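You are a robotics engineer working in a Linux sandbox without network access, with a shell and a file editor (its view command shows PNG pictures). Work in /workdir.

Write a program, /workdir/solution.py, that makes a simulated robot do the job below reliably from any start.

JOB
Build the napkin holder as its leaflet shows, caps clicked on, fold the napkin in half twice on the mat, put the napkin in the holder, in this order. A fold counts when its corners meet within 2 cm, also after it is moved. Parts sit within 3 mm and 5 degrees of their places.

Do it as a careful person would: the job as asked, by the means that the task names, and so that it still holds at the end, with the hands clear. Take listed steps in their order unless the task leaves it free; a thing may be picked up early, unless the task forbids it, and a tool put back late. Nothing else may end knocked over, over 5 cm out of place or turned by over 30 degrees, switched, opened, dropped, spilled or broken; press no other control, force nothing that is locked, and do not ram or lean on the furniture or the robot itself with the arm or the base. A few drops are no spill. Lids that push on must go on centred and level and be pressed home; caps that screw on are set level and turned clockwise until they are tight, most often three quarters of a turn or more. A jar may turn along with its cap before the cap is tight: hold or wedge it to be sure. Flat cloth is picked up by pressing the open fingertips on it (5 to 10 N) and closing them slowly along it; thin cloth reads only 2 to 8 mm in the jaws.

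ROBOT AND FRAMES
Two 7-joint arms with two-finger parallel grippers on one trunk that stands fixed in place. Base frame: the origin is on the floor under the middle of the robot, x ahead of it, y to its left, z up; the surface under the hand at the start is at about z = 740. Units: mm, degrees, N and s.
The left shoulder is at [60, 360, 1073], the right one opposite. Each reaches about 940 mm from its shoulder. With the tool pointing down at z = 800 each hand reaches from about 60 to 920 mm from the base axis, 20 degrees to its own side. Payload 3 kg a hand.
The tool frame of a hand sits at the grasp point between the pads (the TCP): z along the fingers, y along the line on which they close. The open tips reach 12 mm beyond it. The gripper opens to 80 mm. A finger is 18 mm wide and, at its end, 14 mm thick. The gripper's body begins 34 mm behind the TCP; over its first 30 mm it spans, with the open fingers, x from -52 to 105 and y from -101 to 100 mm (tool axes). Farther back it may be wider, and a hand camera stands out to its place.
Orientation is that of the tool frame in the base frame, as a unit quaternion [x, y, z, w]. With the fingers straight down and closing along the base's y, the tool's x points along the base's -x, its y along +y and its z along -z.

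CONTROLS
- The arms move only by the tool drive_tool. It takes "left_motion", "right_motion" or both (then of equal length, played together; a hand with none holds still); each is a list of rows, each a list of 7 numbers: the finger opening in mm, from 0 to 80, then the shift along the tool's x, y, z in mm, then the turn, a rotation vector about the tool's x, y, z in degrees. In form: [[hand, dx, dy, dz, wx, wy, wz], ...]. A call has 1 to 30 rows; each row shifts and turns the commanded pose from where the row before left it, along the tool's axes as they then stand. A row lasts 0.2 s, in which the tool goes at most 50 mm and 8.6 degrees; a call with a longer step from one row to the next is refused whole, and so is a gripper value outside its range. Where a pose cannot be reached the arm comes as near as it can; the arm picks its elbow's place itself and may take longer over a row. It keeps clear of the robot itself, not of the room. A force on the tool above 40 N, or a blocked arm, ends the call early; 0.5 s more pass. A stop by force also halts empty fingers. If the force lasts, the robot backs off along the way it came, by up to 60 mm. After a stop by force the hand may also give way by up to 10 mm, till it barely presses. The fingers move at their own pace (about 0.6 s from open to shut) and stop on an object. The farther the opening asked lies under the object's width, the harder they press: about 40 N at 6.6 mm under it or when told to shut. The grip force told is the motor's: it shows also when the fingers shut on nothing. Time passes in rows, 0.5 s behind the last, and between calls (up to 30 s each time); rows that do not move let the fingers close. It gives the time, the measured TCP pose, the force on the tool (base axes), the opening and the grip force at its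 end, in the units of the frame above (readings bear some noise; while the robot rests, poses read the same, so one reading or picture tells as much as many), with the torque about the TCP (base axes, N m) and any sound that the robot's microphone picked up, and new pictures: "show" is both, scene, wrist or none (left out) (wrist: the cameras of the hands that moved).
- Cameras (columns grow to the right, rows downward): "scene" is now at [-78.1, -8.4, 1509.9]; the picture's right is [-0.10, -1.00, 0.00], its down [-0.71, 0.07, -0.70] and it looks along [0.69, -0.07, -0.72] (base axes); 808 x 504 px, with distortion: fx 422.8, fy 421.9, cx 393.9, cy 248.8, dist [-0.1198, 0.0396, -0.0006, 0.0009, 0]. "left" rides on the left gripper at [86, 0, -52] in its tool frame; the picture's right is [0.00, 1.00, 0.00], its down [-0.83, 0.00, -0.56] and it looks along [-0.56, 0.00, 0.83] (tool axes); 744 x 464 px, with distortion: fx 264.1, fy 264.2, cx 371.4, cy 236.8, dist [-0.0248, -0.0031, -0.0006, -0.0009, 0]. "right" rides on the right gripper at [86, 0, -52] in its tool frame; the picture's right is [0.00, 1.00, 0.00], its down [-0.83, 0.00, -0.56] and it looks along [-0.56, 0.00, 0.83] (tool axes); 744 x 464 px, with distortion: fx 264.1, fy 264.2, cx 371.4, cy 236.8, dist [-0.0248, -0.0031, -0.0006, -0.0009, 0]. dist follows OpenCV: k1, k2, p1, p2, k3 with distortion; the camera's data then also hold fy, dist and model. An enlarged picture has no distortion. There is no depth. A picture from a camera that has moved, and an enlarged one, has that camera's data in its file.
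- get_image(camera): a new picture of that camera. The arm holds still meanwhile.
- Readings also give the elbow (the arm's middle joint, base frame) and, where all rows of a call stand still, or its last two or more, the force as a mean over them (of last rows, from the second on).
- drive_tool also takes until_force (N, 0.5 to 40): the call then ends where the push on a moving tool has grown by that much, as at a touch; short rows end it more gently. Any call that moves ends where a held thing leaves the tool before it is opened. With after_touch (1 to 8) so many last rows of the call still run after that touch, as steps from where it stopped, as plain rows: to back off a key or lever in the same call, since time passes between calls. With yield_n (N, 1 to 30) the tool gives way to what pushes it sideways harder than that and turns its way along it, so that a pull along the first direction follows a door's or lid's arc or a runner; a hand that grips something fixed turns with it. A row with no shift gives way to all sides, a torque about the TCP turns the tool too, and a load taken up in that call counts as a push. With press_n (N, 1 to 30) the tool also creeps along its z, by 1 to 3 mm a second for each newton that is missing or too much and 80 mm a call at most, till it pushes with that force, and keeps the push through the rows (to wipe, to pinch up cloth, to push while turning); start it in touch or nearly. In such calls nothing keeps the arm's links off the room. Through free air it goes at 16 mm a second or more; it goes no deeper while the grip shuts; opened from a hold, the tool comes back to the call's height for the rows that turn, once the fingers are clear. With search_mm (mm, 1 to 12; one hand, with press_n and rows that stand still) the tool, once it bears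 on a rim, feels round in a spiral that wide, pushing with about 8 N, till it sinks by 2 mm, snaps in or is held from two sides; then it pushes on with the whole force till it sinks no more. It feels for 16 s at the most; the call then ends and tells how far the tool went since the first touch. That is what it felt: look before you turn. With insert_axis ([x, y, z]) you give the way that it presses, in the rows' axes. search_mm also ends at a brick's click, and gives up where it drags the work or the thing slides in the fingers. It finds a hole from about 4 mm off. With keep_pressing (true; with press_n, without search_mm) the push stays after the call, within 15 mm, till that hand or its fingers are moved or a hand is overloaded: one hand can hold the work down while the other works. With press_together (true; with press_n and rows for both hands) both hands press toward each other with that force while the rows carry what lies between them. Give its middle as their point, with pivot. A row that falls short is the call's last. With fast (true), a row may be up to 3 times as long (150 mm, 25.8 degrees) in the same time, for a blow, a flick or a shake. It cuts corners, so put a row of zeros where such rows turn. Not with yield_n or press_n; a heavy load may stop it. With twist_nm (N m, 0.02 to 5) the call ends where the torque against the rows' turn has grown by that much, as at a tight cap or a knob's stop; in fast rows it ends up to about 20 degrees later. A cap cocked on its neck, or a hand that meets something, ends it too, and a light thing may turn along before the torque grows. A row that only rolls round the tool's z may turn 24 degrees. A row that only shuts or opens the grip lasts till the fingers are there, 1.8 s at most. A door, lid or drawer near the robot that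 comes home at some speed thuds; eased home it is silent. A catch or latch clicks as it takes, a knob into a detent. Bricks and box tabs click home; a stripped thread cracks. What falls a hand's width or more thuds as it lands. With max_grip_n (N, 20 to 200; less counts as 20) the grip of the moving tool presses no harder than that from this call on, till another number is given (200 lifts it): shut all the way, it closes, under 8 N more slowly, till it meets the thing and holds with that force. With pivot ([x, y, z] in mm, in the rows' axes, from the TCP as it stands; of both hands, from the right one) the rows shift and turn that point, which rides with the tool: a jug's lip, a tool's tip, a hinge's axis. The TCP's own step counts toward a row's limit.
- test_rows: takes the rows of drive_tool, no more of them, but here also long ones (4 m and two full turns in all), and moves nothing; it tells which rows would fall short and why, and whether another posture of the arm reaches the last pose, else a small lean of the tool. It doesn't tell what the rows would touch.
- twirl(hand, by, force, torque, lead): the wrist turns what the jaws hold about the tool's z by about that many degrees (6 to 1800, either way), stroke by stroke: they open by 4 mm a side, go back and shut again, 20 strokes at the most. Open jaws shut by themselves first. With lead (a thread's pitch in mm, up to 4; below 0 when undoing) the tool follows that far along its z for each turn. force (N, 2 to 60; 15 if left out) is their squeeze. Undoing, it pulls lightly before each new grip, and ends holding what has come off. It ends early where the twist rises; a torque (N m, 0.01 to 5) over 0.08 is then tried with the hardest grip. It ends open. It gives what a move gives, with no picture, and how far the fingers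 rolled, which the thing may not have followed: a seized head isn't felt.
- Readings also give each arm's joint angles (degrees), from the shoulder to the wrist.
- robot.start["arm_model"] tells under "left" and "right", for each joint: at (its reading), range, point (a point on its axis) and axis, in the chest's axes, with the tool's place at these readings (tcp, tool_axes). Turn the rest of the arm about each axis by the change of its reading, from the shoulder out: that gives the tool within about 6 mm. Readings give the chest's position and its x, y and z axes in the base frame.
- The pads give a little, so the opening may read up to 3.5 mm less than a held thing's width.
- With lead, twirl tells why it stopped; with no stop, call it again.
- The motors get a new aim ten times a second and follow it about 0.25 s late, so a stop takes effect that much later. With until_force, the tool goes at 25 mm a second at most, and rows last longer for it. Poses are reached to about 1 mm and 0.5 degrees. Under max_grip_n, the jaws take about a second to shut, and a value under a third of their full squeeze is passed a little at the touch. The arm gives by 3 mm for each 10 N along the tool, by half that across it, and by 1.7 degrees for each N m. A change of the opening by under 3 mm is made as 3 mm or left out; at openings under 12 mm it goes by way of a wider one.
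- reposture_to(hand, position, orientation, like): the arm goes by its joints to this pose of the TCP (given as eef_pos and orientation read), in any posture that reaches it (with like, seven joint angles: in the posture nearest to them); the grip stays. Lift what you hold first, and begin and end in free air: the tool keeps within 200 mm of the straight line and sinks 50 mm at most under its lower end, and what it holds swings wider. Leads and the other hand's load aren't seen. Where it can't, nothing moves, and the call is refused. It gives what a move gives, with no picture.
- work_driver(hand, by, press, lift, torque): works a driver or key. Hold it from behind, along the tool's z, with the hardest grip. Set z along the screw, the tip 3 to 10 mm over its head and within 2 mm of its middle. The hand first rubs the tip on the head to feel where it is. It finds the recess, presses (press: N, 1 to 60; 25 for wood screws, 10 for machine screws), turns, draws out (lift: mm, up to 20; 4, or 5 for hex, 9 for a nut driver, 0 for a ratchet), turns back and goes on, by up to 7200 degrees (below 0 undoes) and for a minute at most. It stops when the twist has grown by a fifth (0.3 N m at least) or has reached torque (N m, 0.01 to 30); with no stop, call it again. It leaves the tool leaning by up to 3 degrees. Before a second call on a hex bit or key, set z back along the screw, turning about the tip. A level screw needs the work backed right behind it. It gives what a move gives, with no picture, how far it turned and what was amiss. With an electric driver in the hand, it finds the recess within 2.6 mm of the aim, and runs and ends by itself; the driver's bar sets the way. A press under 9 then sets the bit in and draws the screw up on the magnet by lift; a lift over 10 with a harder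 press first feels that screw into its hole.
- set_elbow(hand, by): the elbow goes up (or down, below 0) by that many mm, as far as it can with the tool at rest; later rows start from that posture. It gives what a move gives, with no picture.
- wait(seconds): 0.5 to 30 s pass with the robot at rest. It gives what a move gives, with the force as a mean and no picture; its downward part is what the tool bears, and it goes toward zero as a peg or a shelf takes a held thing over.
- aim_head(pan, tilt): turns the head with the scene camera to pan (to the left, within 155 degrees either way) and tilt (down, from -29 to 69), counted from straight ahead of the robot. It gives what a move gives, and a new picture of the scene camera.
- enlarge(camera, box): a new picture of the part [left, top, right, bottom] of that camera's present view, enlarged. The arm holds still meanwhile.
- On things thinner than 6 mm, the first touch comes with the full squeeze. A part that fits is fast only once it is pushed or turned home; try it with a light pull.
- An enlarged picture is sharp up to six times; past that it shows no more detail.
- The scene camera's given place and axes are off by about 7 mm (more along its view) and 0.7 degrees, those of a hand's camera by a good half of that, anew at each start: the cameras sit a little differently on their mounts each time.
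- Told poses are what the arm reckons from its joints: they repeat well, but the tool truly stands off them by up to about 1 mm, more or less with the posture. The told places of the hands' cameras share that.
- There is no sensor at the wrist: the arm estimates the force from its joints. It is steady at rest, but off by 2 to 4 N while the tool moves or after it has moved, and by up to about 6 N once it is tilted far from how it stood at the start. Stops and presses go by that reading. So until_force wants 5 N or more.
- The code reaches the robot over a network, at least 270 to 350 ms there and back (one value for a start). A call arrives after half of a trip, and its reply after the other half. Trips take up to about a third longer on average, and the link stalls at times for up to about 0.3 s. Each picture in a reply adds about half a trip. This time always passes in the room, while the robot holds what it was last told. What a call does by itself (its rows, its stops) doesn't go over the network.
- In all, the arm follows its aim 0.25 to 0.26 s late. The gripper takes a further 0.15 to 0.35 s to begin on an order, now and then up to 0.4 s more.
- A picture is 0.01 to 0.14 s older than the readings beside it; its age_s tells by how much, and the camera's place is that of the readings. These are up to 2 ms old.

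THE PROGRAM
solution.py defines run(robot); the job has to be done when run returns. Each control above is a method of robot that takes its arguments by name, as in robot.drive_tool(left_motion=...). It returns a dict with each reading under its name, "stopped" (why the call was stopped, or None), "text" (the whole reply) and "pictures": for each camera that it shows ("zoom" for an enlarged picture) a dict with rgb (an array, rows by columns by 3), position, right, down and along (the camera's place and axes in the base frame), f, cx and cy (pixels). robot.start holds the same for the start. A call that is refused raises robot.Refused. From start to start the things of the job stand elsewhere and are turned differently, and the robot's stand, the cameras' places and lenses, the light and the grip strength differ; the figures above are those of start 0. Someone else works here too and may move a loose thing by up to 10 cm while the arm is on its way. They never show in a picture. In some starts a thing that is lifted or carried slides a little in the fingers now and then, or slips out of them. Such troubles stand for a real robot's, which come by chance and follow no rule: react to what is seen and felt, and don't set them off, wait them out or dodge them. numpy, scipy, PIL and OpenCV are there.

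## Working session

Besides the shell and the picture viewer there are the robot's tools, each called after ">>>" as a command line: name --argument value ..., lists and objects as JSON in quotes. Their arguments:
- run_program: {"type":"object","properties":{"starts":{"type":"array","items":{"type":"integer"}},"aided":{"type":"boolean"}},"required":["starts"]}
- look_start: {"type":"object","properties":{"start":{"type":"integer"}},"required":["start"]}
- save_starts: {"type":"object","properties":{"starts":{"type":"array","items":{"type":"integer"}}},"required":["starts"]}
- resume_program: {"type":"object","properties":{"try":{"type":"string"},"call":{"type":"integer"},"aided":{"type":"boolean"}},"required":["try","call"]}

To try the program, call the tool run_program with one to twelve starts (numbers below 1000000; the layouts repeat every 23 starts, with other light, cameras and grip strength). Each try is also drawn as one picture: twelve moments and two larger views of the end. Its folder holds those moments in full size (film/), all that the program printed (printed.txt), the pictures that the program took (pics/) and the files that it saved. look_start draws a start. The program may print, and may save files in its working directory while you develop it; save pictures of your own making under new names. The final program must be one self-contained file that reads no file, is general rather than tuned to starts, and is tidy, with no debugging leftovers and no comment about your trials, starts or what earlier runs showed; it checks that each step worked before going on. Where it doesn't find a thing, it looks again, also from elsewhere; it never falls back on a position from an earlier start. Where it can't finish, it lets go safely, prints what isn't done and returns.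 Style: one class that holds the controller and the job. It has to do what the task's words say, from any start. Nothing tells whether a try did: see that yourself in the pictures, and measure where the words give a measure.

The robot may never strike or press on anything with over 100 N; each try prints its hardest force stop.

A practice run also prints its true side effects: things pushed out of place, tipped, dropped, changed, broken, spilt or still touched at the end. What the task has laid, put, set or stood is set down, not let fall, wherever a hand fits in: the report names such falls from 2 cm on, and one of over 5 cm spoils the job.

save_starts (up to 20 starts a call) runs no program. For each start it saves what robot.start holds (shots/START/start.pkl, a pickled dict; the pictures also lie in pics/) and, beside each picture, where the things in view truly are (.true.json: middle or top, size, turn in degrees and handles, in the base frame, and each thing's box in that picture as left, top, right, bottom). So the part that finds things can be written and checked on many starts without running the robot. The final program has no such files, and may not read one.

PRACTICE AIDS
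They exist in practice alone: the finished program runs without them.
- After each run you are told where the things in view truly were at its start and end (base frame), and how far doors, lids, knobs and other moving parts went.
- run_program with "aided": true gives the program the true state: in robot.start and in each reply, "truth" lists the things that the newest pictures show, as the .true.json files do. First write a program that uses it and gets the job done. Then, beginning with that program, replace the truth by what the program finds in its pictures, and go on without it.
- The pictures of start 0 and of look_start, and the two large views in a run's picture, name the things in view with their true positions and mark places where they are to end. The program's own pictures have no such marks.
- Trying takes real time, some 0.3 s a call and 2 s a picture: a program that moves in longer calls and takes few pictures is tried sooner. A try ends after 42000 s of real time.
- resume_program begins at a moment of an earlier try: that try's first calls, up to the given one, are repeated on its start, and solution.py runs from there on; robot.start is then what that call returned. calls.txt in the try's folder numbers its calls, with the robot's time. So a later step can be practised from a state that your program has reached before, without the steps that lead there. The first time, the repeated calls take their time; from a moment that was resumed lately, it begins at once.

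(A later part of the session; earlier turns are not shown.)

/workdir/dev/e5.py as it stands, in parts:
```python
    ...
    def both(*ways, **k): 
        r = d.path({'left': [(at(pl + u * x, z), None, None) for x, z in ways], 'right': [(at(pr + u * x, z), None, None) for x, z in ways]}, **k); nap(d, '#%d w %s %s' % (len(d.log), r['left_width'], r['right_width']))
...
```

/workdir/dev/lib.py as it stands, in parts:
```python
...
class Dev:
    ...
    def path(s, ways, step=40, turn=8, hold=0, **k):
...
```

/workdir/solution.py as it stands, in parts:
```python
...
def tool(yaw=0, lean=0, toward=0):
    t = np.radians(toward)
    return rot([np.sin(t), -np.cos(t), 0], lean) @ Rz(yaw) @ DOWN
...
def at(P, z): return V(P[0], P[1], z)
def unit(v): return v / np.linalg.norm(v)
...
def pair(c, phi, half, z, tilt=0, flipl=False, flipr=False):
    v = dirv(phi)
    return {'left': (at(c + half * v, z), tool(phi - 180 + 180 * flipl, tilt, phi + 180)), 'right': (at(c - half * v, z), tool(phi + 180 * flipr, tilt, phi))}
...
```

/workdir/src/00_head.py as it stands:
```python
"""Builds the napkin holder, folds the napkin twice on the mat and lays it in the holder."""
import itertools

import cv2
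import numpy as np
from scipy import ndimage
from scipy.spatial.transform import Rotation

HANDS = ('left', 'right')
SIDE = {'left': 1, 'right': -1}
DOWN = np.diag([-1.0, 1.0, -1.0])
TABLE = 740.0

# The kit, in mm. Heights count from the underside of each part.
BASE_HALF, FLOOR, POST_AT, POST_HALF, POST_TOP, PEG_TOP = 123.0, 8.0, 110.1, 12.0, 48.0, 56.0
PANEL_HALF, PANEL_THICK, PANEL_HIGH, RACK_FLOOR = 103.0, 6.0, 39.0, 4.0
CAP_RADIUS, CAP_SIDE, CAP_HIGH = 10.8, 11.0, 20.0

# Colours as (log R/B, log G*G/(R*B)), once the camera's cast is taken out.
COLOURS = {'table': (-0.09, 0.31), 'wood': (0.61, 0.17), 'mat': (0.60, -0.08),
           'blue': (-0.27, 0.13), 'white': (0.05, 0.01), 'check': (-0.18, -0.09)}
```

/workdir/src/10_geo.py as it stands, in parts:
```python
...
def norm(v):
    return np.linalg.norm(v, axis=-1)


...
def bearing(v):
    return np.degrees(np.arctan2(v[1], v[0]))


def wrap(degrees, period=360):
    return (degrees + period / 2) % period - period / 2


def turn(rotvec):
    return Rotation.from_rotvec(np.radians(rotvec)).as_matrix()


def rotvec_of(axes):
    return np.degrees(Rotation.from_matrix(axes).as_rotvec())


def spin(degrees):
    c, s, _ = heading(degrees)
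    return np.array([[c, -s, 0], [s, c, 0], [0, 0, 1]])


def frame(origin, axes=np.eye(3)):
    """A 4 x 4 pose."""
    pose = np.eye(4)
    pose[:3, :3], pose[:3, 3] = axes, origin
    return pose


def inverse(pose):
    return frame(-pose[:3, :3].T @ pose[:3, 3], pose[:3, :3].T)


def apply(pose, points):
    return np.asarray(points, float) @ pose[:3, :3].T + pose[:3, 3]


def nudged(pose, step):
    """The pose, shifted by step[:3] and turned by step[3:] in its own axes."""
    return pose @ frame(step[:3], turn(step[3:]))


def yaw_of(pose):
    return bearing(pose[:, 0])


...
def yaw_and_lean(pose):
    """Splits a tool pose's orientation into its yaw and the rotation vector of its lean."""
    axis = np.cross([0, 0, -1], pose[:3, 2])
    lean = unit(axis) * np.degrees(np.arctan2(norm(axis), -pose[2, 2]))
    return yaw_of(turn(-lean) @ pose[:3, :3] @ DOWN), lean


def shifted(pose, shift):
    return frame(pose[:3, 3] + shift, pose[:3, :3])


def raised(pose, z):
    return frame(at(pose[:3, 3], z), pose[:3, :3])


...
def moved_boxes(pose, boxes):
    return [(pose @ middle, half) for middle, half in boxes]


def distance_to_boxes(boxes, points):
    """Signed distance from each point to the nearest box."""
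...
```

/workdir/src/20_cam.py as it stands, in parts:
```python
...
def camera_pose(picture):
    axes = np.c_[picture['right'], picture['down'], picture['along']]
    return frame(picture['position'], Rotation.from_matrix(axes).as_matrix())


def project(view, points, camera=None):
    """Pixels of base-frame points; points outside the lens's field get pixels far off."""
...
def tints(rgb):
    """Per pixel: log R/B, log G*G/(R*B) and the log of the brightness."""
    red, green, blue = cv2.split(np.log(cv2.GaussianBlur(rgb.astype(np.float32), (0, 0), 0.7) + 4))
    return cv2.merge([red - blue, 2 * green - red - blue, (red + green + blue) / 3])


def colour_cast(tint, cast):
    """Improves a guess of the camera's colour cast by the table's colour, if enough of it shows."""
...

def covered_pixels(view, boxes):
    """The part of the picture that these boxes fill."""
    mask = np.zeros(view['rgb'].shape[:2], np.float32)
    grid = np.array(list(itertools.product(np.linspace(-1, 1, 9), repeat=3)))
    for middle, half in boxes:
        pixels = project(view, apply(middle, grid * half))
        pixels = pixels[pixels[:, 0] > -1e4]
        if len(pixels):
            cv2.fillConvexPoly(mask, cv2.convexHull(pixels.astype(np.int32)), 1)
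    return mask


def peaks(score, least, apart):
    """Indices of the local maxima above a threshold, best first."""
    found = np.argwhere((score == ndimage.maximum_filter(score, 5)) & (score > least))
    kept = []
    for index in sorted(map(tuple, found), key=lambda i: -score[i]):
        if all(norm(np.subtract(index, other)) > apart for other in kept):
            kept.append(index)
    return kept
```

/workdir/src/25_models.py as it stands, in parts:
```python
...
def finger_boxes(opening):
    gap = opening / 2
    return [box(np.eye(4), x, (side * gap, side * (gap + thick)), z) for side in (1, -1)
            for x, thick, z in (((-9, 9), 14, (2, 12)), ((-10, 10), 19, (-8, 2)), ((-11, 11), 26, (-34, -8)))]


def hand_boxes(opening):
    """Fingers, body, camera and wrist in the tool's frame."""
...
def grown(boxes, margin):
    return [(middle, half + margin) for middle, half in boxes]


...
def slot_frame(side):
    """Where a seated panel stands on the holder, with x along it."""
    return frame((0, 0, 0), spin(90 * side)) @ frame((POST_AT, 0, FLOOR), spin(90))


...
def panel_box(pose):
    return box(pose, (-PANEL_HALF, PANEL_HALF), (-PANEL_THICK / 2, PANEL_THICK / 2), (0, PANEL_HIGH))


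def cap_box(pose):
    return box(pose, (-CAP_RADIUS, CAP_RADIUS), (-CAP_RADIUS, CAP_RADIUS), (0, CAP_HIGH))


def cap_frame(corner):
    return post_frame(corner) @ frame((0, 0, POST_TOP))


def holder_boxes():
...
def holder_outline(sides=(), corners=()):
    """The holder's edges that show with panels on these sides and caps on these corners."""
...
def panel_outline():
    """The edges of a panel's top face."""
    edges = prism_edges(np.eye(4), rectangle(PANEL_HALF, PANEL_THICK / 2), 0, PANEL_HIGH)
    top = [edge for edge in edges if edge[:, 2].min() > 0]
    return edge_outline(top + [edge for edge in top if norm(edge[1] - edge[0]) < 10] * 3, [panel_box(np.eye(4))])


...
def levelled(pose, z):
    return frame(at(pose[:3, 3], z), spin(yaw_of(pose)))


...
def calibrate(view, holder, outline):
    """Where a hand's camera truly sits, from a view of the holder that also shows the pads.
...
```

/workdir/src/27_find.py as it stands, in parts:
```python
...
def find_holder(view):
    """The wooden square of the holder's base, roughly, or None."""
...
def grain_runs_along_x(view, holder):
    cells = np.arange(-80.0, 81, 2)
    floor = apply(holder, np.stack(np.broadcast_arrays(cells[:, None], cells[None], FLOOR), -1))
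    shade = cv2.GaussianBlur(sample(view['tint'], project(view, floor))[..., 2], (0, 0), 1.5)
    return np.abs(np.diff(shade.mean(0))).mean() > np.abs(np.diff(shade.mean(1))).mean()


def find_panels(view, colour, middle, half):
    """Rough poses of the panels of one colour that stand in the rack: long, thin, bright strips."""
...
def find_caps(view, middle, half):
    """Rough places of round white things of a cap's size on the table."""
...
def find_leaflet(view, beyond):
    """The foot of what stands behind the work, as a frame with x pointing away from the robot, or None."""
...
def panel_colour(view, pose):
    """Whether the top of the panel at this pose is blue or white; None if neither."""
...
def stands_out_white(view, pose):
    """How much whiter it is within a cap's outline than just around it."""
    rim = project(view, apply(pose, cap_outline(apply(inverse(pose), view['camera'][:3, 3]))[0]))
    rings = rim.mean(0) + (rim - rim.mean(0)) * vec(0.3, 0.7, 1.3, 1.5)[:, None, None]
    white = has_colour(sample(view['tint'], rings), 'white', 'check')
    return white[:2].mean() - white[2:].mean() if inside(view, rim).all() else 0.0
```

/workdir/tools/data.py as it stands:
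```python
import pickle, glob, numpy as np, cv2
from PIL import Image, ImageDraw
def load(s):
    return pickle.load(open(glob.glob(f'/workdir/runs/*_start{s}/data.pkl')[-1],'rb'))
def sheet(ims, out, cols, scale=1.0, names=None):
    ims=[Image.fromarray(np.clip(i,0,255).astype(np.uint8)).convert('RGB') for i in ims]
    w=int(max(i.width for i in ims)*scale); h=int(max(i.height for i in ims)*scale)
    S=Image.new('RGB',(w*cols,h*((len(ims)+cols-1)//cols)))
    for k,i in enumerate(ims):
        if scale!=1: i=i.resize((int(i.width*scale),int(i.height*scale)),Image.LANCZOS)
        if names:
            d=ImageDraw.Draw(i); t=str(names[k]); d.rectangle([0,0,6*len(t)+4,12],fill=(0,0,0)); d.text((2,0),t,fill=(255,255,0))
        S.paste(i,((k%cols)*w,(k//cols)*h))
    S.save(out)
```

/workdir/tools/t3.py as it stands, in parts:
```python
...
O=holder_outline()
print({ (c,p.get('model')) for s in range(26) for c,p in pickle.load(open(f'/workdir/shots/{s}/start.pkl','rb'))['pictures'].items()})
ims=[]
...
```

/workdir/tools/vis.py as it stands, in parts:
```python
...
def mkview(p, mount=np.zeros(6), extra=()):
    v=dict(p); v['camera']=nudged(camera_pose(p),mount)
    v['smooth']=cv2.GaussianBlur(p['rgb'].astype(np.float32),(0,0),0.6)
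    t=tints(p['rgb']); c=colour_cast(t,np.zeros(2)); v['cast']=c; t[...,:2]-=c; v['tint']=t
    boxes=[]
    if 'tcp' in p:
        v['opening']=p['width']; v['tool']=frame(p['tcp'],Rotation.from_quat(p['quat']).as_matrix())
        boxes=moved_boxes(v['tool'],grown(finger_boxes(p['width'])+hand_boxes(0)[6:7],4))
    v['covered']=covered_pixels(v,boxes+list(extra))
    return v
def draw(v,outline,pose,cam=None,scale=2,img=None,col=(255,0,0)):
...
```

View /workdir/v/a.png

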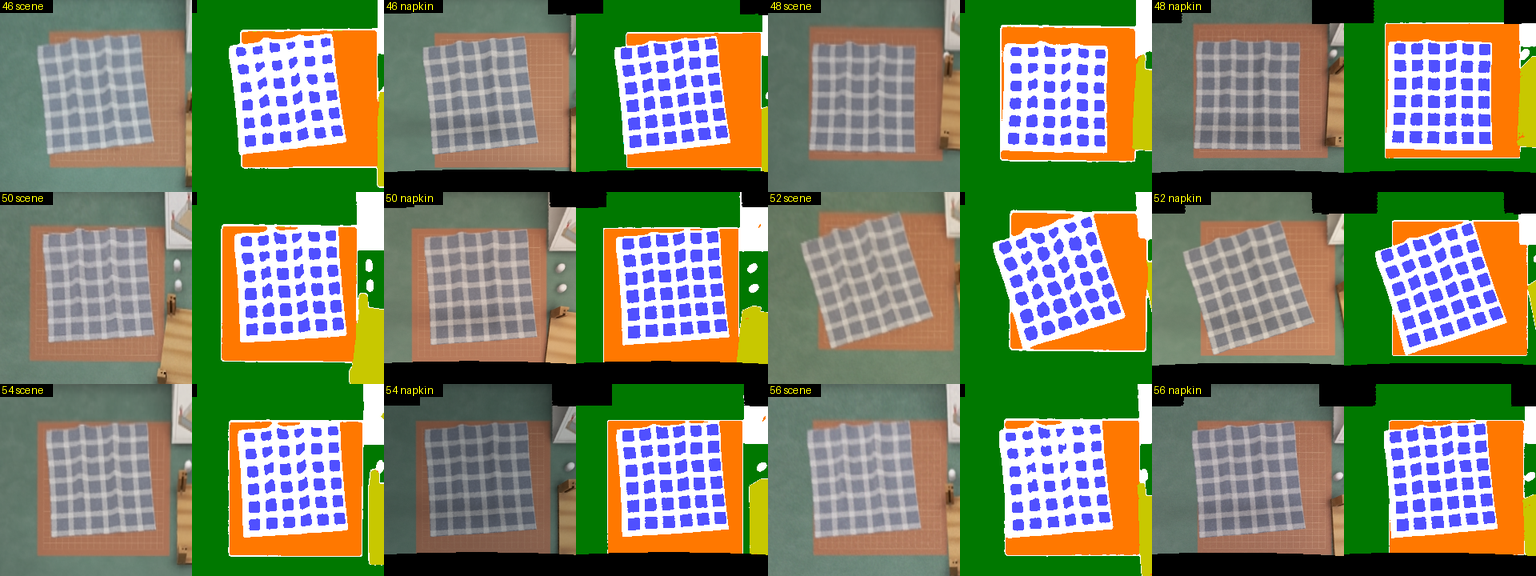

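```bash
cd /workdir && cat > src/28_arm.py <<'EOF'


# ---------------------------------------------------------------- the arms

def shoulder(hand):
    return vec(60, 360 * SIDE[hand], 1073)


def stretch(hand, pose):
    """The distance from the shoulder to the wrist joint with the tool at this pose."""
    fingers = pose[:3, 2]
    back = shoulder(hand) - pose[:3, 3] + 207 * fingers
    return norm(back - 88 * unit(back - (back @ fingers) * fingers))


def twist(hand, pose):
    """How far the wrist's last joint is from the middle of its range at this pose."""
    return wrap(SIDE[hand] * (yaw_and_lean(pose)[0] - bearing(pose[:3, 3] - shoulder(hand))) + 45)


def strain(hand, pose):
    """A cost that grows as the arm nears its limits."""
    length, turned = stretch(hand, pose), abs(twist(hand, pose))
    if length > MOST_STRETCH or turned > MOST_TWIST:
        return np.inf
    return (max(0, length - 660) / 12) ** 2 + (max(0, turned - 100) / 20) ** 2 + length / 500


def within_reach(hand, pose):
    """The pose, drawn in toward the shoulder as far as needed."""
    while stretch(hand, pose) > MOST_STRETCH - 15:
        pose = shifted(pose, 5 * unit(at(shoulder(hand) - pose[:3, 3], 0)))
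    return pose


def way_point(hand, pose):
    """A pose as seven numbers that can be blended: position, yaw within the wrist's range, lean."""
    yaw = bearing(pose[:3, 3] - shoulder(hand)) + SIDE[hand] * (twist(hand, pose) - 45)
    return np.r_[pose[:3, 3], yaw, yaw_and_lean(pose)[1]]


def motion_rows(points, opening):
    """The rows of drive_tool that lead through these way points."""
    poses = [frame(p[:3], turn(p[4:]) @ spin(p[3]) @ DOWN) for p in points]
    steps = [inverse(a) @ b for a, b in zip(poses, poses[1:])]
    return [np.r_[opening, step[:3, 3], rotvec_of(step[:3, :3])].tolist() for step in steps]


def misfit(one, other):
    """Distance and angle between two poses."""
    step = inverse(one) @ other
    return norm(step[:3, 3]), norm(rotvec_of(step[:3, :3]))


def surface_points(boxes):
    points = [np.zeros((0, 3))]
    for middle, half in boxes:
        axes = [np.linspace(-h, h, 2 + int(h / 4)) for h in half]
        grid = np.stack(np.meshgrid(*axes), -1).reshape(-1, 3)
        points.append(apply(middle, grid[(np.abs(grid) > half - 1e-6).any(1)]))
    return np.concatenate(points)


def crowding(pose, opening, obstacles):
    """A cost that grows as the hand at this pose nears the obstacles."""
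    near = obstacles[norm(obstacles[:, :2] - pose[:2, 3]) < 170]
    room = distance_to_boxes(moved_boxes(pose, hand_boxes(opening)), near).min(initial=np.inf)
    return np.inf if room < 2 else (max(0, 14 - room) / 3) ** 2
EOF
cat >> src/00_head.py <<'EOF'

# The arms: limits of reach and wrist turn, and heights of the TCP.
MOST_STRETCH, MOST_TWIST = 705.0, 146.0
TRAVEL, HOVER = 900.0, 835.0
EOF
cat > src/30_job.py <<'EOF'


# ---------------------------------------------------------------- the job

class Trouble(Exception):
    """A step didn't work."""


class NapkinJob:
    def __init__(self, robot):
        self.robot = robot
        self.reading = dict(robot.start)
        self.grip = dict.fromkeys(HANDS, 80.0)
        self.mount = {}
        self.cast = dict.fromkeys(HANDS + ('scene',), np.zeros(2))
        self.holder = self.leaflet = self.rack = None
        self.seated, self.capped = set(), set()
        self.loose_panels, self.loose_caps = [], []

    # ------------------------------------------------------------ moving

    def call(self, control, **arguments):
        reply = getattr(self.robot, control)(**arguments)
        self.reading.update(reply)
        return reply

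    def pose(self, hand):
        return frame(self.reading[hand + '_eef_pos'], Rotation.from_quat(self.reading[hand + '_orientation']).as_matrix())

    def width(self, hand):
        return self.reading[hand + '_width']

    def drive(self, ways, step=40.0, **options):
        """Moves the hands in step with each other through their lists of poses."""
        points = {hand: [way_point(hand, self.pose(hand))] for hand in ways}
        count = 0
        for goals in zip(*ways.values()):
            legs = {hand: way_point(hand, goal) - points[hand][-1] for hand, goal in zip(ways, goals)}
            rows = 1 + int(max(max(norm(leg[:3]) / step, (abs(leg[3]) + norm(leg[4:])) / 8) for leg in legs.values()))
            for hand, leg in legs.items():
                points[hand] += [points[hand][-1] + leg * k / rows for k in range(1, rows + 1)]
            count += rows
        for first in range(0, count, 30):
            motions = {hand + '_motion': motion_rows(points[hand][first:first + 31], self.grip[hand]) for hand in ways}
            reply = self.call('drive_tool', **motions, **options)
            if reply['stopped']:
                break
        return reply

    def move(self, ways, step=40.0, tolerance=4.0, **options):
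        """Like drive, but the hands have to get there."""
        for _ in range(3):
            stopped = self.drive(ways, step, **options)['stopped']
            if stopped:
                raise Trouble(f'a move was stopped: {stopped}')
            ways = {hand: way[-1:] for hand, way in ways.items()}
            distance, angle = np.max([misfit(self.pose(hand), way[0]) for hand, way in ways.items()], axis=0)
            if distance < tolerance and angle < tolerance:
                return
        if distance > tolerance + 4 or angle > tolerance + 2:
            raise Trouble('a hand fell short of its goal')

    def travel(self, goals, **options):
        """Takes the hands up, across and down to their goals."""
        ways = {}
        for hand, goal in goals.items():
            start = self.pose(hand)
            low = TRAVEL if norm(start[:2, 3] - goal[:2, 3]) > 30 or misfit(start, goal)[1] > 10 else 0
            ways[hand] = [raised(start, max(start[2, 3], low)), raised(goal, max(goal[2, 3], low)), goal]
        self.move(ways, **options)

    def hold_still(self, hands, rows=1, **options):
        return self.call('drive_tool', **{hand + '_motion': [[self.grip[hand]] + [0] * 6] * rows for hand in hands}, **options)

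    def set_grip(self, hands, opening):
        self.grip.update(dict.fromkeys(hands, float(opening)))
        self.hold_still(hands, 2)

    def rise(self, hands, z=HOVER):
        """Draws the hands straight up, slowly at first."""
        low = [hand for hand in hands if self.pose(hand)[2, 3] < z - 5]
        if low:
            self.move({hand: [raised(self.pose(hand), z)] for hand in low}, step=15)

    def park(self, *hands):
        rests = {hand: tool((380, 600 * SIDE[hand], 1080), 0) for hand in hands}
        away = {hand: rest for hand, rest in rests.items() if misfit(self.pose(hand), rest)[0] > 20}
        if away:
            self.grip.update(dict.fromkeys(away, 80.0))
            self.travel(away)

    def make_room_for(self, hand):
        self.park(*(other for other in HANDS if other != hand))

    # ------------------------------------------------------------ looking

    def look(self, camera):
        picture = self.call('get_image', camera=camera)['pictures'][camera]
        tint = tints(picture['rgb'])
        self.cast[camera] = colour_cast(tint, self.cast[camera])
        tint[..., :2] -= self.cast[camera]
        view = dict(picture, tint=tint, smooth=cv2.GaussianBlur(np.float32(picture['rgb']), (0, 0), 0.6),
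                    camera=nudged(camera_pose(picture), self.mount.get(camera, np.zeros(6))),
                    covered=np.zeros(tint.shape[:2], np.float32))
        if camera == 'scene':
            return view
        view.update(tool=self.pose(camera), opening=self.width(camera))
        return masked(view, moved_boxes(view['tool'], grown(finger_boxes(view['opening']) + hand_boxes(0)[6:7], 4)))

    def views(self, hand, point, yaw=0.0, heights=(930, 1060)):
        """Views of a place from above, then from higher up and from either side."""
        self.make_room_for(hand)
        for aside, z in [(0, z) for z in heights] + [(130, heights[-1]), (-130, heights[-1])]:
            place = at(point, z) + spin(yaw) @ (0.3 * (865 - z), aside, 0)
            self.travel({hand: within_reach(hand, tool(place, yaw))})
            yield self.look(hand)

    def overviews(self):
        """Views of the table from the head, with the hands out of the way."""
        self.park(*HANDS)
        for pan, tilt in ((0, 47), (-22, 50), (22, 50), (0, 60)):
            self.call('aim_head', pan=pan, tilt=tilt)
            yield self.look('scene')

    def track_holder(self, view, spans=(8, 8, 2, 2)):
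        """The holder's pose in this view if it is about where it was, else None."""
        pose, support = track(view, holder_outline(self.seated, self.capped), self.holder, spans, tilt=0.3)
        if support < 0.72:
            return None
        self.holder = levelled(pose, TABLE)
        return frame(pose[:3, 3], self.holder[:3, :3])

    def spot_holder(self, view):
        """Takes the holder's rough place from a view that shows it anywhere."""
        rough = find_holder(view)
        if rough is not None:
            before = 0 if self.holder is None else yaw_of(self.holder)
            self.holder = frame(rough[:3, 3], spin(before + wrap(yaw_of(rough) - before, 90)))
        return rough is not None

    def measure_holder(self, hand):
        """Looks at the holder from above; the first time, this also calibrates the hand's camera."""
        self.make_room_for(hand)
        for attempt in range(5):
            if attempt % 2 == 0 and attempt and self.width(hand) > 70 or self.holder is None:
                if not any(self.spot_holder(view) for view in self.overviews()):
                    break
            yaw = wrap(yaw_of(self.holder), 90)
            view = next(self.views(hand, self.holder[:3, 3], yaw, heights=(930 if attempt != 1 else 1000,)))
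            if hand in self.mount and self.track_holder(view) is not None:
                return view
            if not self.spot_holder(view):
                continue
            if hand in self.mount:
                if self.track_holder(view, (20, 20, 2, 4)) is not None:
                    return view
                continue
            mount, pose, support = calibrate(view, self.holder, holder_outline(self.seated, self.capped))
            if support > 0.75 and norm(pose[:2, 3] - view['tool'][:2, 3]) < 70:
                self.mount[hand], self.holder = mount, levelled(pose, TABLE)
                return dict(view, camera=nudged(view['camera'], mount))
        raise Trouble("the holder isn't found")

    def built_boxes(self):
        """The holder with what is on it so far."""
        parts = [panel_box(slot_frame(side)) for side in self.seated] + [cap_box(cap_frame(k)) for k in self.capped]
        return moved_boxes(self.holder, holder_boxes() + parts)

    def obstacles(self, but=None):
        """Points on everything that the hands have to keep clear of."""
        boxes = self.built_boxes()
        boxes += [panel_box(pose) for _, pose in self.loose_panels if pose is not but]
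        boxes += [cap_box(pose) for pose in self.loose_caps if pose is not but]
        if self.leaflet is not None:
            boxes.append(box(self.leaflet @ frame((-3, 0, 0), turn((0, 27, 0))), (0, 1), (-500, 400), (0, 200)))
        return surface_points(boxes)

    def survey(self):
        """Finds the holder, which way its grain runs, and the leaflet that stands behind it."""
        for hand in HANDS:
            view = self.measure_holder(hand)
        if not grain_runs_along_x(view, self.holder):
            self.holder = self.holder @ frame((0, 0, 0), spin(90))
        self.see_caps()

    def see_panels(self, view):
        """Lists the panels that stand in the rack, as this view shows them."""
        view = masked(view, grown(self.built_boxes(), 3))
        found = []
        for colour in ('blue', 'white'):
            for rough in find_panels(view, colour, view['tool'][:2, 3], 260)[:5]:
                pose, support = track(view, panel_outline(), rough, (8, 3, 1, 2))
                if support > 0.85 and panel_colour(view, pose) == colour:
                    found.append((colour, levelled(pose, TABLE + RACK_FLOOR)))
        self.loose_panels = found

    def find_panel(self, colour):
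        """Looks for a panel of this colour: in the rack, and for the rack if that is not yet known."""
        for attempt in range(2):
            if self.rack is None or attempt:
                near = self.holder[:2, 3] - (0, 200)
                spotted = (find_panels(masked(view, grown(self.built_boxes(), 25)), colour, near, (250, 300))
                           for view in self.overviews())
                self.rack = next((poses[0][:3, 3] for poses in spotted if poses), at(near, TABLE))
            for view in self.views('right', self.rack, heights=(910, 1000)):
                self.see_panels(view)
                if any(name == colour for name, _ in self.loose_panels):
                    self.rack = np.mean([pose[:3, 3] for _, pose in self.loose_panels], axis=0)
                    return
        raise Trouble(f'no {colour} panel is found')

    def caps_in(self, view, middle, half):
        """The caps that stand on the table in this part of a view."""
        view = masked(view, grown(self.built_boxes(), 1))
        found = []
        for rough in find_caps(view, middle, half):
            pose, support = track(view, cap_outline, rough, (6, 6, 0.3, 0))
            pose = frame(at(pose[:3, 3], TABLE))
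            if support > 0.6 and support + stands_out_white(view, pose) > 1.58:
                found.append(pose)
        return distinct(found, 15)

    def see_caps(self):
        """Lists the loose caps, and notes where the leaflet stands."""
        middle = self.holder[:3, 3] + (130, 0, 0)
        self.loose_caps = []
        for view in self.views('right', middle, heights=(950, 1040)):
            leaflet = find_leaflet(view, middle)
            self.leaflet = self.leaflet if leaflet is None else leaflet
            self.loose_caps = distinct(self.caps_in(view, middle[:2] - (50, 0), (280, 400)) + self.loose_caps, 15)
            if len(self.loose_caps) >= 4 - len(self.capped) and self.leaflet is not None:
                return

    # ------------------------------------------------------------ handling parts

    def pick(self, hand, part, locate, grasp, opening, widths):
        """Takes the part that stands at this pose. `locate(view, pose)` gives its pose in a close view,
        `grasp` is the tool's pose on the part, and `widths` what the jaws should then read."""
        self.make_room_for(hand)
        self.grip[hand] = float(opening)
        for _ in range(4):
            self.travel({hand: raised(part @ grasp, HOVER)})
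            part = locate(self.look(hand), part)
            if misfit(self.pose(hand), raised(part @ grasp, HOVER))[0] < 6:
                break
        else:
            raise Trouble("the part doesn't stay where it is")
        goal = part @ grasp
        self.move({hand: [raised(goal, 822)]}, step=10, tolerance=1.5)
        self.move({hand: [goal]}, step=10, tolerance=1.5, until_force=9)
        held = inverse(self.pose(hand)) @ part
        self.set_grip([hand], 0)
        if not widths[0] < self.width(hand) < widths[1]:
            self.set_grip([hand], opening)
            raise Trouble('the jaws missed the part')
        self.rise([hand], 850)
        return held

    def line_up(self, hand, held, shape, locate_held, seat, height):
        """Brings the held part to that height over its seat, by pictures that show both.
        Returns the part's pose in the hand and the TCP's height once it is home."""
        hover = 30
        for _ in range(10):
            self.travel({hand: shifted(self.holder @ seat, (0, 0, height + hover)) @ inverse(held)})
            view = self.look(hand)
            held = inverse(view['tool']) @ locate_held(view, view['tool'] @ held)
            holder = self.track_holder(masked(view, grown([shape(view['tool'] @ held)], 1)))
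            if holder is None:
                self.rise([hand], TRAVEL)
                self.measure_holder(hand)
                hover = 30
            elif hover:
                hover = 0
            else:
                home = holder @ seat @ inverse(held)
                above = shifted(home, (0, 0, height))
                for _ in range(5):
                    error = inverse(above) @ self.pose(hand)
                    if norm(error[:2, 3]) < 0.35 and abs(rotvec_of(error[:3, :3])[2]) < 0.15:
                        break
                    self.drive({hand: [above]}, step=10)
                return held, home[2, 3]
        raise Trouble("the part can't be lined up with the holder")

    def press_home(self, hand, force):
        """Presses straight down, feeling for the seat, and takes the load off again."""
        down = -self.pose(hand)[2, :3]
        reply = self.hold_still([hand], 15, press_n=force, search_mm=4, insert_axis=down.tolist())
        return reply

    def let_go(self, hand, opening):
        for _ in range(4):
            push = self.reading[hand + '_contact_force'][2]
            if push < 5:
                break
            self.drive({hand: [shifted(self.pose(hand), (0, 0, 0.3 * push))]}, step=2)
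        self.set_grip([hand], opening)
        self.rise([hand], 850)
EOF
cat > src/32_build.py <<'EOF'

    # ------------------------------------------------------------ building the holder

    def plan_panel(self, colour, sides):
        """The hand, panel, grasp and seat that leave the most room."""
        options = []
        for panel in (pose for name, pose in self.loose_panels if name == colour):
            obstacles = self.obstacles(but=panel)
            for hand, lean in itertools.product(HANDS, (0, 12, -12)):
                grasp = tool((-19, 0, 32), 0, lean)

                def cost(pose):
                    effort = strain(hand, pose @ grasp)
                    return effort + crowding(pose @ grasp, 16, obstacles) / 10 if effort < np.inf else effort
                ends = [frame((0, 0, 0), spin(yaw)) for yaw in (0, 180)]
                source = min((panel @ end for end in ends), key=cost)
                side, seat = min(((side, slot_frame(side) @ end) for side in sides for end in ends),
                                 key=lambda pair: cost(self.holder @ pair[1]))
                total = cost(source) + cost(self.holder @ seat) + abs(lean) / 2
                options.append((total, hand, source, grasp, side, seat))
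        total, *best = min(options, key=lambda option: option[0])
        if total == np.inf:
            raise Trouble(f'no {colour} panel can be brought to its slot')
        return best

    def fit_panel(self, colour, sides):
        def locate(view, pose):
            pose, support = track(view, panel_outline(), pose, (6, 4, 0.5, 1.5))
            if support < 0.8 or panel_colour(view, pose) != colour:
                raise Trouble(f"the {colour} panel isn't where it was")
            return levelled(pose, TABLE + RACK_FLOOR)

        def locate_held(view, pose):
            pose, support = track(view, panel_outline(), pose, (5, 1.5, 1, 1), tilt=0.3)
            if support < 0.6:
                raise Trouble(f'the {colour} panel has shifted in the fingers')
            return pose

        self.find_panel(colour)
        hand, source, grasp, side, seat = self.plan_panel(colour, sides)
        held = self.pick(hand, source, locate, grasp, 18, (3, 8))
        for _ in range(4):
            held, home = self.line_up(hand, held, panel_box, locate_held, seat, 47)
            self.press_home(hand, 10)
            if self.pose(hand)[2, 3] < home + 2.5:
                break
            self.rise([hand], 850)
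        else:
            raise Trouble(f"the {colour} panel doesn't go into its slot")
        self.let_go(hand, 20)
        self.seated.add(side)

    def plan_cap(self):
        """The hand, cap, grasp and seat to go on with, chosen so that the other caps find a place too."""
        corners = sorted(set(range(4)) - self.capped)
        styles = list(itertools.product(HANDS, (0, 12, -12, 22, -22)))

        def best_way(hand, lean, place, obstacles):
            grasp = tool((0, 0, 16 + abs(lean) / 12), 0, lean)
            poses = [frame(place, spin(yaw)) for yaw in range(-180, 180, 15)]
            efforts = sorted((strain(hand, pose @ grasp) + abs(twist(hand, pose @ grasp) - 45) / 200, k) for k, pose in enumerate(poses))
            best = (np.inf, poses[0], grasp)
            for effort, k in efforts:
                if effort < best[0]:
                    best = min(best, (effort + crowding(poses[k] @ grasp, 34, obstacles), poses[k], grasp), key=lambda way: way[0])
            return best

        picks, places = {}, {}
        for index, cap in enumerate(self.loose_caps):
            obstacles = self.obstacles(but=cap)
            picks.update({(index, style): best_way(*style, cap[:3, 3], obstacles) for style in styles})
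        leaflet = self.obstacles()
        leaflet = leaflet[leaflet[:, 2] > TABLE + PEG_TOP + 1]
        for corner, style in itertools.product(corners, styles):
            places[corner, style] = best_way(*style, (self.holder @ cap_frame(corner))[:3, 3], leaflet)

        def pairing(index, corner):
            cost, style = min((picks[index, s][0] + places[corner, s][0] + abs(s[1]) / 4, s) for s in styles)
            return min(cost, 1000), index, corner, style
        count = min(len(corners), len(self.loose_caps))
        plans = [[pairing(*pair) for pair in zip(indices, order)] for indices in itertools.combinations(range(len(self.loose_caps)), count)
                 for order in itertools.permutations(corners, count)]
        cost, index, corner, style = min(min(plans, key=lambda steps: sum(step[0] for step in steps)), default=(1000,) * 4)
        if cost >= 1000:
            raise Trouble('no cap can be brought to a post')
        _, source, grasp = picks[index, style]
        return style[0], source, grasp, corner, inverse(self.holder) @ places[corner, style][1]

    def fit_cap(self):
        def locate(view, pose):
            caps = self.caps_in(view, pose[:2, 3], 30)
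            if not caps:
                raise Trouble("the cap isn't where it was")
            return frame(min((cap[:3, 3] for cap in caps), key=lambda place: norm(place - pose[:3, 3])), pose[:3, :3])

        def locate_held(view, pose):
            return pose

        self.see_caps()
        hand, source, grasp, corner, seat = self.plan_cap()
        held = self.pick(hand, source, locate, grasp, 34, (17, 24))
        held[1, 3] = 0
        for _ in range(4):
            held, home = self.line_up(hand, held, cap_box, locate_held, seat, 15)
            if 'snap' in str(self.press_home(hand, 28).get('heard')):
                break
            self.rise([hand], 850)
        else:
            raise Trouble("the cap doesn't click on")
        self.let_go(hand, 36)
        self.capped.add(corner)

    def persist(self, step, done, tries):
        """Repeats a step till it is done."""
        while not done():
            try:
                step()
            except Trouble as trouble:
                print(f'{trouble}')
                tries -= 1
                if not tries:
                    raise
                self.rise(HANDS, TRAVEL)

    def build(self):
        for colour, sides in (('blue', {1, 3}), ('white', {0, 2})):
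            self.persist(lambda: self.fit_panel(colour, sides - self.seated), lambda: sides <= self.seated, 3)
        self.persist(self.fit_cap, lambda: len(self.capped) == 4, 3)
EOF
cat > src/39_run.py <<'EOF'

    def run(self):
        try:
            self.survey()
            self.build()
        except (Trouble, self.robot.Refused) as trouble:
            print('Not finished:', trouble)
        self.park(*HANDS)


def run(robot):
    NapkinJob(robot).run()
EOF
python - <<'EOF'
import re
p='/workdir/src/20_cam.py'; s=open(p).read()
old=s[s.index('def covered_pixels'):s.index('def peaks')]
new='''def masked(view, boxes):
    """The view without the part of the picture that these boxes fill."""
    mask = view['covered'].copy()
    grid = np.array(list(itertools.product(np.linspace(-1, 1, 9), repeat=3)))
    for middle, half in boxes:
        pixels = project(view, apply(middle, grid * half))
        pixels = pixels[pixels[:, 0] > -1e4]
        if len(pixels):
            cv2.fillConvexPoly(mask, cv2.convexHull(pixels.astype(np.int32)), 1)
    return dict(view, covered=mask)


'''
s=s.replace(old,new)
s+='''

def distinct(poses, apart):
    """The poses without those that lie close to an earlier one."""
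    return [pose for k, pose in enumerate(poses) if all(norm(pose[:2, 3] - other[:2, 3]) > apart for other in poses[:k])]
'''
open(p,'w').write(s)
p='/workdir/tools/vis.py'; s=open(p).read()
s=s.replace("v['covered']=covered_pixels(v,boxes+list(extra))\n    return v","v['covered']=np.zeros(t.shape[:2],np.float32)\n    return masked(v,boxes+list(extra))")
open(p,'w').write(s)
EOF
cat > dev/spy.py <<'EOF'


# ---- development spy
import sys as _sys, pickle as _pickle, traceback as _tb, time as _time
np.set_printoptions(precision=2, suppress=True, linewidth=220)
_LOG = []; _TXT = open('spy.txt', 'w')
def note(*a): print('#%d' % len(_LOG), *a, file=_TXT, flush=True)
class Spy:
    def __init__(s, r): s._r = r; s.start = r.start; s.Refused = r.Refused; s.truth = r.start.get('truth')
    def __getattr__(s, name):
        def f(**k):
            r = getattr(s._r, name)(**k)
            st = [fr.name for fr in _tb.extract_stack()[:-1] if fr.name not in ('call', '<genexpr>', '<lambda>', 'run', '<module>', 'persist')]
            d = {a: b for a, b in r.items() if a != 'pictures'}
            d['cams'] = {c: {a: b for a, b in p.items() if a != 'rgb'} for c, p in (r.get('pictures') or {}).items()}
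            _LOG.append((name, k, d, st[-4:]))
            if r.get('truth'): s.truth = r['truth']
            hs = [h for h in HANDS if h + '_motion' in k or k.get('camera') == h]
            o = ' '.join('%s=%s' % (a, b) for a, b in k.items() if 'motion' not in a and a != 'insert_axis')
            note('t%.0f' % r.get('time', 0), '>'.join(st[-3:]), name[:5], o, *['%s %s w%.1f F%s' % (h[0], r[h + '_eef_pos'], r[h + '_width'], np.round(r[h + '_contact_force']).astype(int).tolist()) for h in hs if h + '_eef_pos' in r], *(['STOP', r['stopped']] if r.get('stopped') else []), *(['HEARD', r['heard']] if r.get('heard') else []))
            return r
        return f
_track = track
def track(view, outline, pose, spans, tilt=0.0):
    P, sup = _track(view, outline, pose, spans, tilt)
    caller = _sys._getframe(1).f_code.co_name
    if caller not in ('caps_in', 'see_panels'):
        e = inverse(pose) @ P; note('   track', caller, 'sup %.2f' % sup, 'step', np.r_[e[:3, 3], rotvec_of(e[:3, :3])])
    return P, sup
_Trouble_init = Trouble.__init__
def _ti(self, *a): Exception.__init__(self, *a); note('   TROUBLE', *a)
Trouble.__init__ = _ti
def run(robot):
    job = NapkinJob(Spy(robot))
    try:
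        (main if 'main' in globals() else NapkinJob.run)(job)
    except Exception:
        print(_tb.format_exc()[-900:])
    _pickle.dump(_LOG, open('log.pkl', 'wb'))
    print('calls', len(_LOG), 'time %.0f' % job.reading['time'])
EOF
cat > dev.sh <<'EOF'
#!/bin/bash
cd /workdir; cat src/*.py dev/spy.py "$@" > solution.py; python -m py_compile solution.py
EOF
chmod +x dev.sh; ./dev.sh
```

```text
(no output)
```

>>> run_program --starts '[58]' --aided true

```text
start 58: the program ran to its end; ended at 56 s after 21 calls; force stops 0; side effects: none; picture: runs/017_start58/film.png
truly, at the start (base frame, mm): holder middle [615.0, -285.0, 768.0], turned 86.0 degrees; snowflake panel middle [530.0, -481.0, 764.0], turned -18.0 degrees; lettered panel middle [519.0, -516.0, 764.0], turned -18.0 degrees; snowflake panel middle [509.0, -550.0, 764.0], turned -18.0 degrees; lettered panel middle [498.0, -584.0, 764.0], turned -18.0 degrees; snow cap middle [782.0, -181.0, 750.0], turned -86.0 degrees; snow cap middle [780.0, -228.0, 750.0], turned -61.0 degrees; snow cap middle [799.0, -310.0, 750.0], turned -96.0 degrees; snow cap middle [798.0, -431.0, 750.0], turned 54.0 degrees; napkin middle [750.0, 99.0, 741.0], its own corners [[564.0, 245.0, 741.0], [601.0, -86.0, 741.0], [935.0, -42.0, 741.0], [899.0, 275.0, 741.0]], 98% lying open; mat top [710.0, 60.0, 740.0], turned 90.0 degrees; holder top [615.0, -285.0, 748.0], turned -94.0 degrees; panel rest middle [514.0, -533.0, 748.0], turned -108.0 degrees; long snowflake arm middle [585.0, -672.0, 746.0], turned -3.0 degrees; long snowflake arm middle [585.0, -738.0, 746.0], turned 1.0 degrees; long snowflake arm middle [735.0, -672.0, 746.0], turned 3.0 degrees
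truly, at the end (base frame, mm): holder middle [615.0, -285.0, 768.0], turned 86.0 degrees; snowflake panel middle [530.0, -481.0, 764.0], turned -18.0 degrees; lettered panel middle [519.0, -516.0, 764.0], turned -18.0 degrees; snowflake panel middle [509.0, -550.0, 764.0], turned -18.0 degrees; lettered panel middle [498.0, -584.0, 764.0], turned -18.0 degrees; snow cap middle [782.0, -181.0, 750.0], turned -86.0 degrees; snow cap middle [780.0, -228.0, 750.0], turned -61.0 degrees; snow cap middle [799.0, -310.0, 750.0], turned -96.0 degrees; snow cap middle [798.0, -431.0, 750.0], turned 54.0 degrees; napkin middle [750.0, 99.0, 741.0], its own corners [[564.0, 245.0, 741.0], [601.0, -86.0, 741.0], [935.0, -42.0, 741.0], [899.0, 275.0, 741.0]], 98% lying open; mat top [710.0, 60.0, 740.0], turned 90.0 degrees; holder top [615.0, -285.0, 748.0], turned -94.0 degrees; star ornament pack middle [550.0, 560.0, 778.0], turned -90.0 degrees; panel rest middle [514.0, -533.0, 748.0], turned -108.0 degrees; long snowflake arm middle [585.0, -672.0, 746.0], turned -3.0 degrees; snowflake ornament pack middle [650.0, 560.0, 778.0], turned -84.0 degrees
Not finished: the holder isn't found
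calls 21 time 56
```

```bash
cd /workdir && cut -c1-200 runs/017_start58/spy.txt; ls runs/017_start58/pics/*.png | tr '\n' ' '
```

```text
#1 t2 travel>move>drive drive  r [378.7, -600.4, 1079.9] w80.1 F[0, 2, -1]
#2 t6 travel>move>drive drive  l [379.2, 600.6, 1079.7] w80.1 F[1, 0, -1]
#3 t8 survey>measure_holder>overviews aim_h pan=0 tilt=47
#4 t0 measure_holder>overviews>look get_i camera=scene
#5 t15 travel>move>drive drive  l [551.8, -234.8, 931.0] w80.1 F[0, 0, 0]
#6 t0 measure_holder>views>look get_i camera=left
#6    track calibrate sup 0.89 step [ 3.41 -3.61 -4.56 -0.    0.   -0.86]
#7 t17 travel>move>drive drive  l [541.3, -230.4, 1000.4] w80.1 F[-1, 2, -2]
#8 t0 measure_holder>views>look get_i camera=left
#8    track calibrate sup 0.92 step [ 3.01  1.41 -5.02 -0.    0.   -0.85]
#9 t24 travel>move>drive drive  l [379.7, 599.6, 1080.2] w80.1 F[0, 1, -1]
#10 t25 survey>measure_holder>overviews aim_h pan=0 tilt=47
#11 t0 measure_holder>overviews>look get_i camera=scene
#12 t32 travel>move>drive drive  l [554.2, -233.7, 930.7] w80.1 F[0, 0, 0]
#13 t0 measure_holder>views>look get_i camera=left
#13    track calibrate sup 0.89 step [ 3.33 -3.67 -4.83 -0.    0.   -0.85]
#14 t34 travel>move>drive drive  l [558.7, -229.1, 930.3] w80.1 F[0, -1, 0]
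#15 t0 measure_holder>views>look get_i camera=left
#15    track calibrate sup 0.90 step [ 3.29 -3.29 -4.52 -0.    0.   -0.84]
#16 t41 travel>move>drive drive  l [381.6, 600.0, 1082.7] w80.1 F[1, 1, -2]
#17 t42 survey>measure_holder>overviews aim_h pan=0 tilt=47
#18 t0 measure_holder>overviews>look get_i camera=scene
#19 t49 travel>move>drive drive  l [549.9, -233.7, 929.6] w80.1 F[0, -1, -2]
#20 t0 measure_holder>views>look get_i camera=left
#20    track calibrate sup 0.91 step [ 3.25 -3.87 -4.49 -0.    0.   -0.87]
#20    TROUBLE the holder isn't found
#21 t56 travel>move>drive drive  l [378.9, 599.5, 1082.6] w80.1 F[0, 1, 0]
runs/017_start58/pics/000_left.png runs/017_start58/pics/000_right.png runs/017_start58/pics/000_scene.png runs/017_start58/pics/004_scene.png runs/017_start58/pics/005_scene.png runs/017_start58/pics/008_left.png runs/017_start58/pics/010_left.png runs/017_start58/pics/013_scene.png runs/017_start58/pics/014_scene.png runs/017_start58/pics/017_left.png runs/017_start58/pics/019_left.png runs/017_start58/pics/022_scene.png runs/017_start58/pics/023_scene.png runs/017_start58/pics/026_left.png 
```

```bash
cd /workdir && sed -i "s/view\['tool'\]\[:2, 3\]) < 70/view['tool'][:2, 3]) < 180/" src/30_job.py && ./dev.sh
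```

```text
(no output)
```

>>> run_program --starts '[58]' --aided true

```text
start 58: the program ran to its end; ended at 48 s after 22 calls; force stops 0; side effects: none; picture: runs/018_start58/film.png
truly, at the start (base frame, mm): holder middle [615.0, -285.0, 768.0], turned 86.0 degrees; snowflake panel middle [530.0, -481.0, 764.0], turned -18.0 degrees; lettered panel middle [519.0, -516.0, 764.0], turned -18.0 degrees; snowflake panel middle [509.0, -550.0, 764.0], turned -18.0 degrees; lettered panel middle [498.0, -584.0, 764.0], turned -18.0 degrees; snow cap middle [782.0, -181.0, 750.0], turned -86.0 degrees; snow cap middle [780.0, -228.0, 750.0], turned -61.0 degrees; snow cap middle [799.0, -310.0, 750.0], turned -96.0 degrees; snow cap middle [798.0, -431.0, 750.0], turned 54.0 degrees; napkin middle [750.0, 99.0, 741.0], its own corners [[564.0, 245.0, 741.0], [601.0, -86.0, 741.0], [935.0, -42.0, 741.0], [899.0, 275.0, 741.0]], 98% lying open; mat top [710.0, 60.0, 740.0], turned 90.0 degrees; holder top [615.0, -285.0, 748.0], turned -94.0 degrees; panel rest middle [514.0, -533.0, 748.0], turned -108.0 degrees; long snowflake arm middle [585.0, -672.0, 746.0], turned -3.0 degrees; long snowflake arm middle [585.0, -738.0, 746.0], turned 1.0 degrees; long snowflake arm middle [735.0, -672.0, 746.0], turned 3.0 degrees
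truly, at the end (base frame, mm): holder middle [615.0, -285.0, 768.0], turned 86.0 degrees; snowflake panel middle [530.0, -481.0, 764.0], turned -18.0 degrees; lettered panel middle [519.0, -516.0, 764.0], turned -18.0 degrees; snowflake panel middle [509.0, -550.0, 764.0], turned -18.0 degrees; lettered panel middle [498.0, -584.0, 764.0], turned -18.0 degrees; snow cap middle [782.0, -181.0, 750.0], turned -86.0 degrees; snow cap middle [780.0, -228.0, 750.0], turned -61.0 degrees; snow cap middle [799.0, -310.0, 750.0], turned -96.0 degrees; snow cap middle [798.0, -431.0, 750.0], turned 54.0 degrees; napkin middle [750.0, 99.0, 741.0], its own corners [[564.0, 245.0, 741.0], [601.0, -86.0, 741.0], [935.0, -42.0, 741.0], [899.0, 275.0, 741.0]], 98% lying open; mat top [710.0, 60.0, 740.0], turned 90.0 degrees; holder top [615.0, -285.0, 748.0], turned -94.0 degrees; star ornament pack middle [550.0, 560.0, 778.0], turned -90.0 degrees; panel rest middle [514.0, -533.0, 748.0], turned -108.0 degrees; long snowflake arm middle [585.0, -672.0, 746.0], turned -3.0 degrees; snowflake ornament pack middle [650.0, 560.0, 778.0], turned -84.0 degrees
no blue panel can be brought to its slot
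no blue panel can be brought to its slot
no blue panel can be brought to its slot
Not finished: no blue panel can be brought to its slot
calls 22 time 48
```

```bash
cd /workdir && python - <<'EOF'
p='/workdir/src/25_models.py'; s=open(p).read()
s=s.replace("""            for x, thick, z in (((-9, 9), 14, (2, 12)), ((-10, 10), 19, (-8, 2)), ((-11, 11), 26, (-34, -8)))]""",
"""            for x, thick, z in (((-9, 9), 14, (2, 12)), ((-10, 10), 20, (-13, 2)), ((-11, 11), 26, (-34, -13)))]""")
open(p,'w').write(s)
EOF
cat > tools/replay.py <<'EOF'
"""Replays a logged run through the present src; stops at call `upto`. Use: job, g = replay(dir, upto)"""
import sys, glob, pickle, os, numpy as np, cv2
sys.path.insert(0,'/workdir/tools')
from data import sheet
from PIL import Image
def rundir(s):
    s=str(s); return s if '/' in s else sorted(glob.glob(f'/workdir/runs/*_start{s}'))[-1]
def load_log(d):
    d=rundir(d); L=pickle.load(open(d+'/log.pkl','rb'))
    files=[f for f in sorted(glob.glob(d+'/pics/*.png'), key=lambda f:(int(os.path.basename(f).split('_')[0]),f)) if not os.path.basename(f).startswith('000')]
    i=0
    for name,k,r,st in L:
        for c in sorted(r['cams']):
            r['cams'][c]['file']=files[i] if i<len(files) else None; i+=1
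    return L
class Done(BaseException): pass
class Fake:
    class Refused(Exception): pass
    def __init__(s,d,upto):
        s.L=load_log(d); s.i=0; s.upto=upto or len(s.L); s.start=pickle.load(open(rundir(d)+'/start.pkl','rb'))
    def __getattr__(s,name):
        def f(**k):
            if s.i>=s.upto: s.next=(name,k); raise Done()
            n,kk,r,st=s.L[s.i]
            if n!=name: print('diverged at',s.i+1,n,name); raise Done()
            s.i+=1; r=dict(r); r['pictures']={c:dict(p,rgb=np.array(Image.open(p['file']).convert('RGB'))) for c,p in r['cams'].items()}
            return r
        return f
def source():
    g={}; exec(compile(''.join(open(f).read() for f in sorted(glob.glob('/workdir/src/*.py'))),'src','exec'),g); return g
def replay(d,upto=None,g=None):
    g=g or source(); job=g['NapkinJob'](Fake(d,upto)); look=job.look; job.seen=[]
    def keep(c): v=look(c); job.seen=job.seen[-3:]+[v]; return v
    job.look=keep
    try: job.run()
    except Done: pass
    return job,g
def pic(d,n,L=None):
    L=L or load_log(d)
    while not L[n-1][2]['cams']: n-=1
    return np.array(Image.open(list(L[n-1][2]['cams'].values())[0]['file']).convert('RGB'))
EOF
python - <<'EOF'
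p='/workdir/dev/spy.py'; s=open(p).read()
s=s.replace("    job = NapkinJob(Spy(robot))\n","    job = NapkinJob(Spy(robot)); _pickle.dump({a: b for a, b in robot.start.items() if a != 'pictures'}, open('start.pkl', 'wb'))\n")
s=s.replace("note('t%.0f' % r.get('time', 0), '>'.join(st[-3:]), name[:5], o,","note('>'.join([x for x in st if x not in ('drive', 'move', 'look', 'hold_still')][-2:]), o,")
open(p,'w').write(s)
EOF
cp shots/12/start.pkl runs/018_start58/start.pkl; ./dev.sh; cd tools; python -c "
from replay import *
import time
job,g=replay(58,15); print(job.robot.i, len(job.loose_caps), job.leaflet[:3,3], [(c,p[:2,3].round()) for c,p in job.loose_panels])
t=time.time(); b=job.plan_panel('blue',{1,3}); print(b[0],b[1][:3,3],b[3],time.time()-t)
t=time.time(); b=job.plan_cap(); print(b[0],b[1][:3,3],b[3],time.time()-t)
"
```

```text
15 5 [ 850.15923319 -304.90489382  740.        ] []Traceback (most recent call last):
  File "<string>", line 5, in <module>
    t=time.time(); b=job.plan_panel('blue',{1,3}); print(b[0],b[1][:3,3],b[3],time.time()-t)
                     ~~~~~~~~~~~~~~^^^^^^^^^^^^^^
  File "src", line 966, in plan_panel
ValueError: min() iterable argument is empty
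```

```bash
cd /workdir/tools; python -c "
from replay import *
import time
np.set_printoptions(precision=1,suppress=True)
job,g=replay(58,17); print(job.robot.i, [p[:2,3] for p in job.loose_caps], job.leaflet[:3,3], [(c,p[:2,3].round()) for c,p in job.loose_panels])
t=time.time(); b=job.plan_panel('blue',{1,3}); print(b[0],b[1][:3,3],b[3],time.time()-t)
t=time.time(); b=job.plan_cap(); print(b[0],b[1][:3,3],b[3],time.time()-t)
v=job.seen[-2]
for P in job.loose_caps: print(g['track'](v,g['cap_outline'],P,(3,3,.3,0))[1], g['stands_out_white'](v,P), g['project'](v,P[:3,3]))
sheet([v['rgb']],'../v/a.png',1)
"
```

```text
17 [array([ 779.1, -227.2]), array([ 798.7, -308.7]), array([ 797.1, -430. ]), array([ 782. , -179.5]), array([ 778.6, -666.2])] [ 850.2 -304.9  740. ] [('blue', array([ 498., -583.])), ('blue', array([ 519., -515.])), ('white', array([ 509., -549.])), ('white', array([ 530., -480.]))]
right [ 519.4 -514.7  744. ] 1 0.09681081771850586
right [ 798.7 -308.7  740. ] 1 0.8685386180877686
0.8666666666666667 0.375 [472.  212.8]
0.9 0.5166666666666666 [498.6 208.5]
0.9666666666666667 0.575 [538.9 209.1]
1.0 0.575 [455.6 212.1]
0.65 0.4 [616.8 214. ]
```

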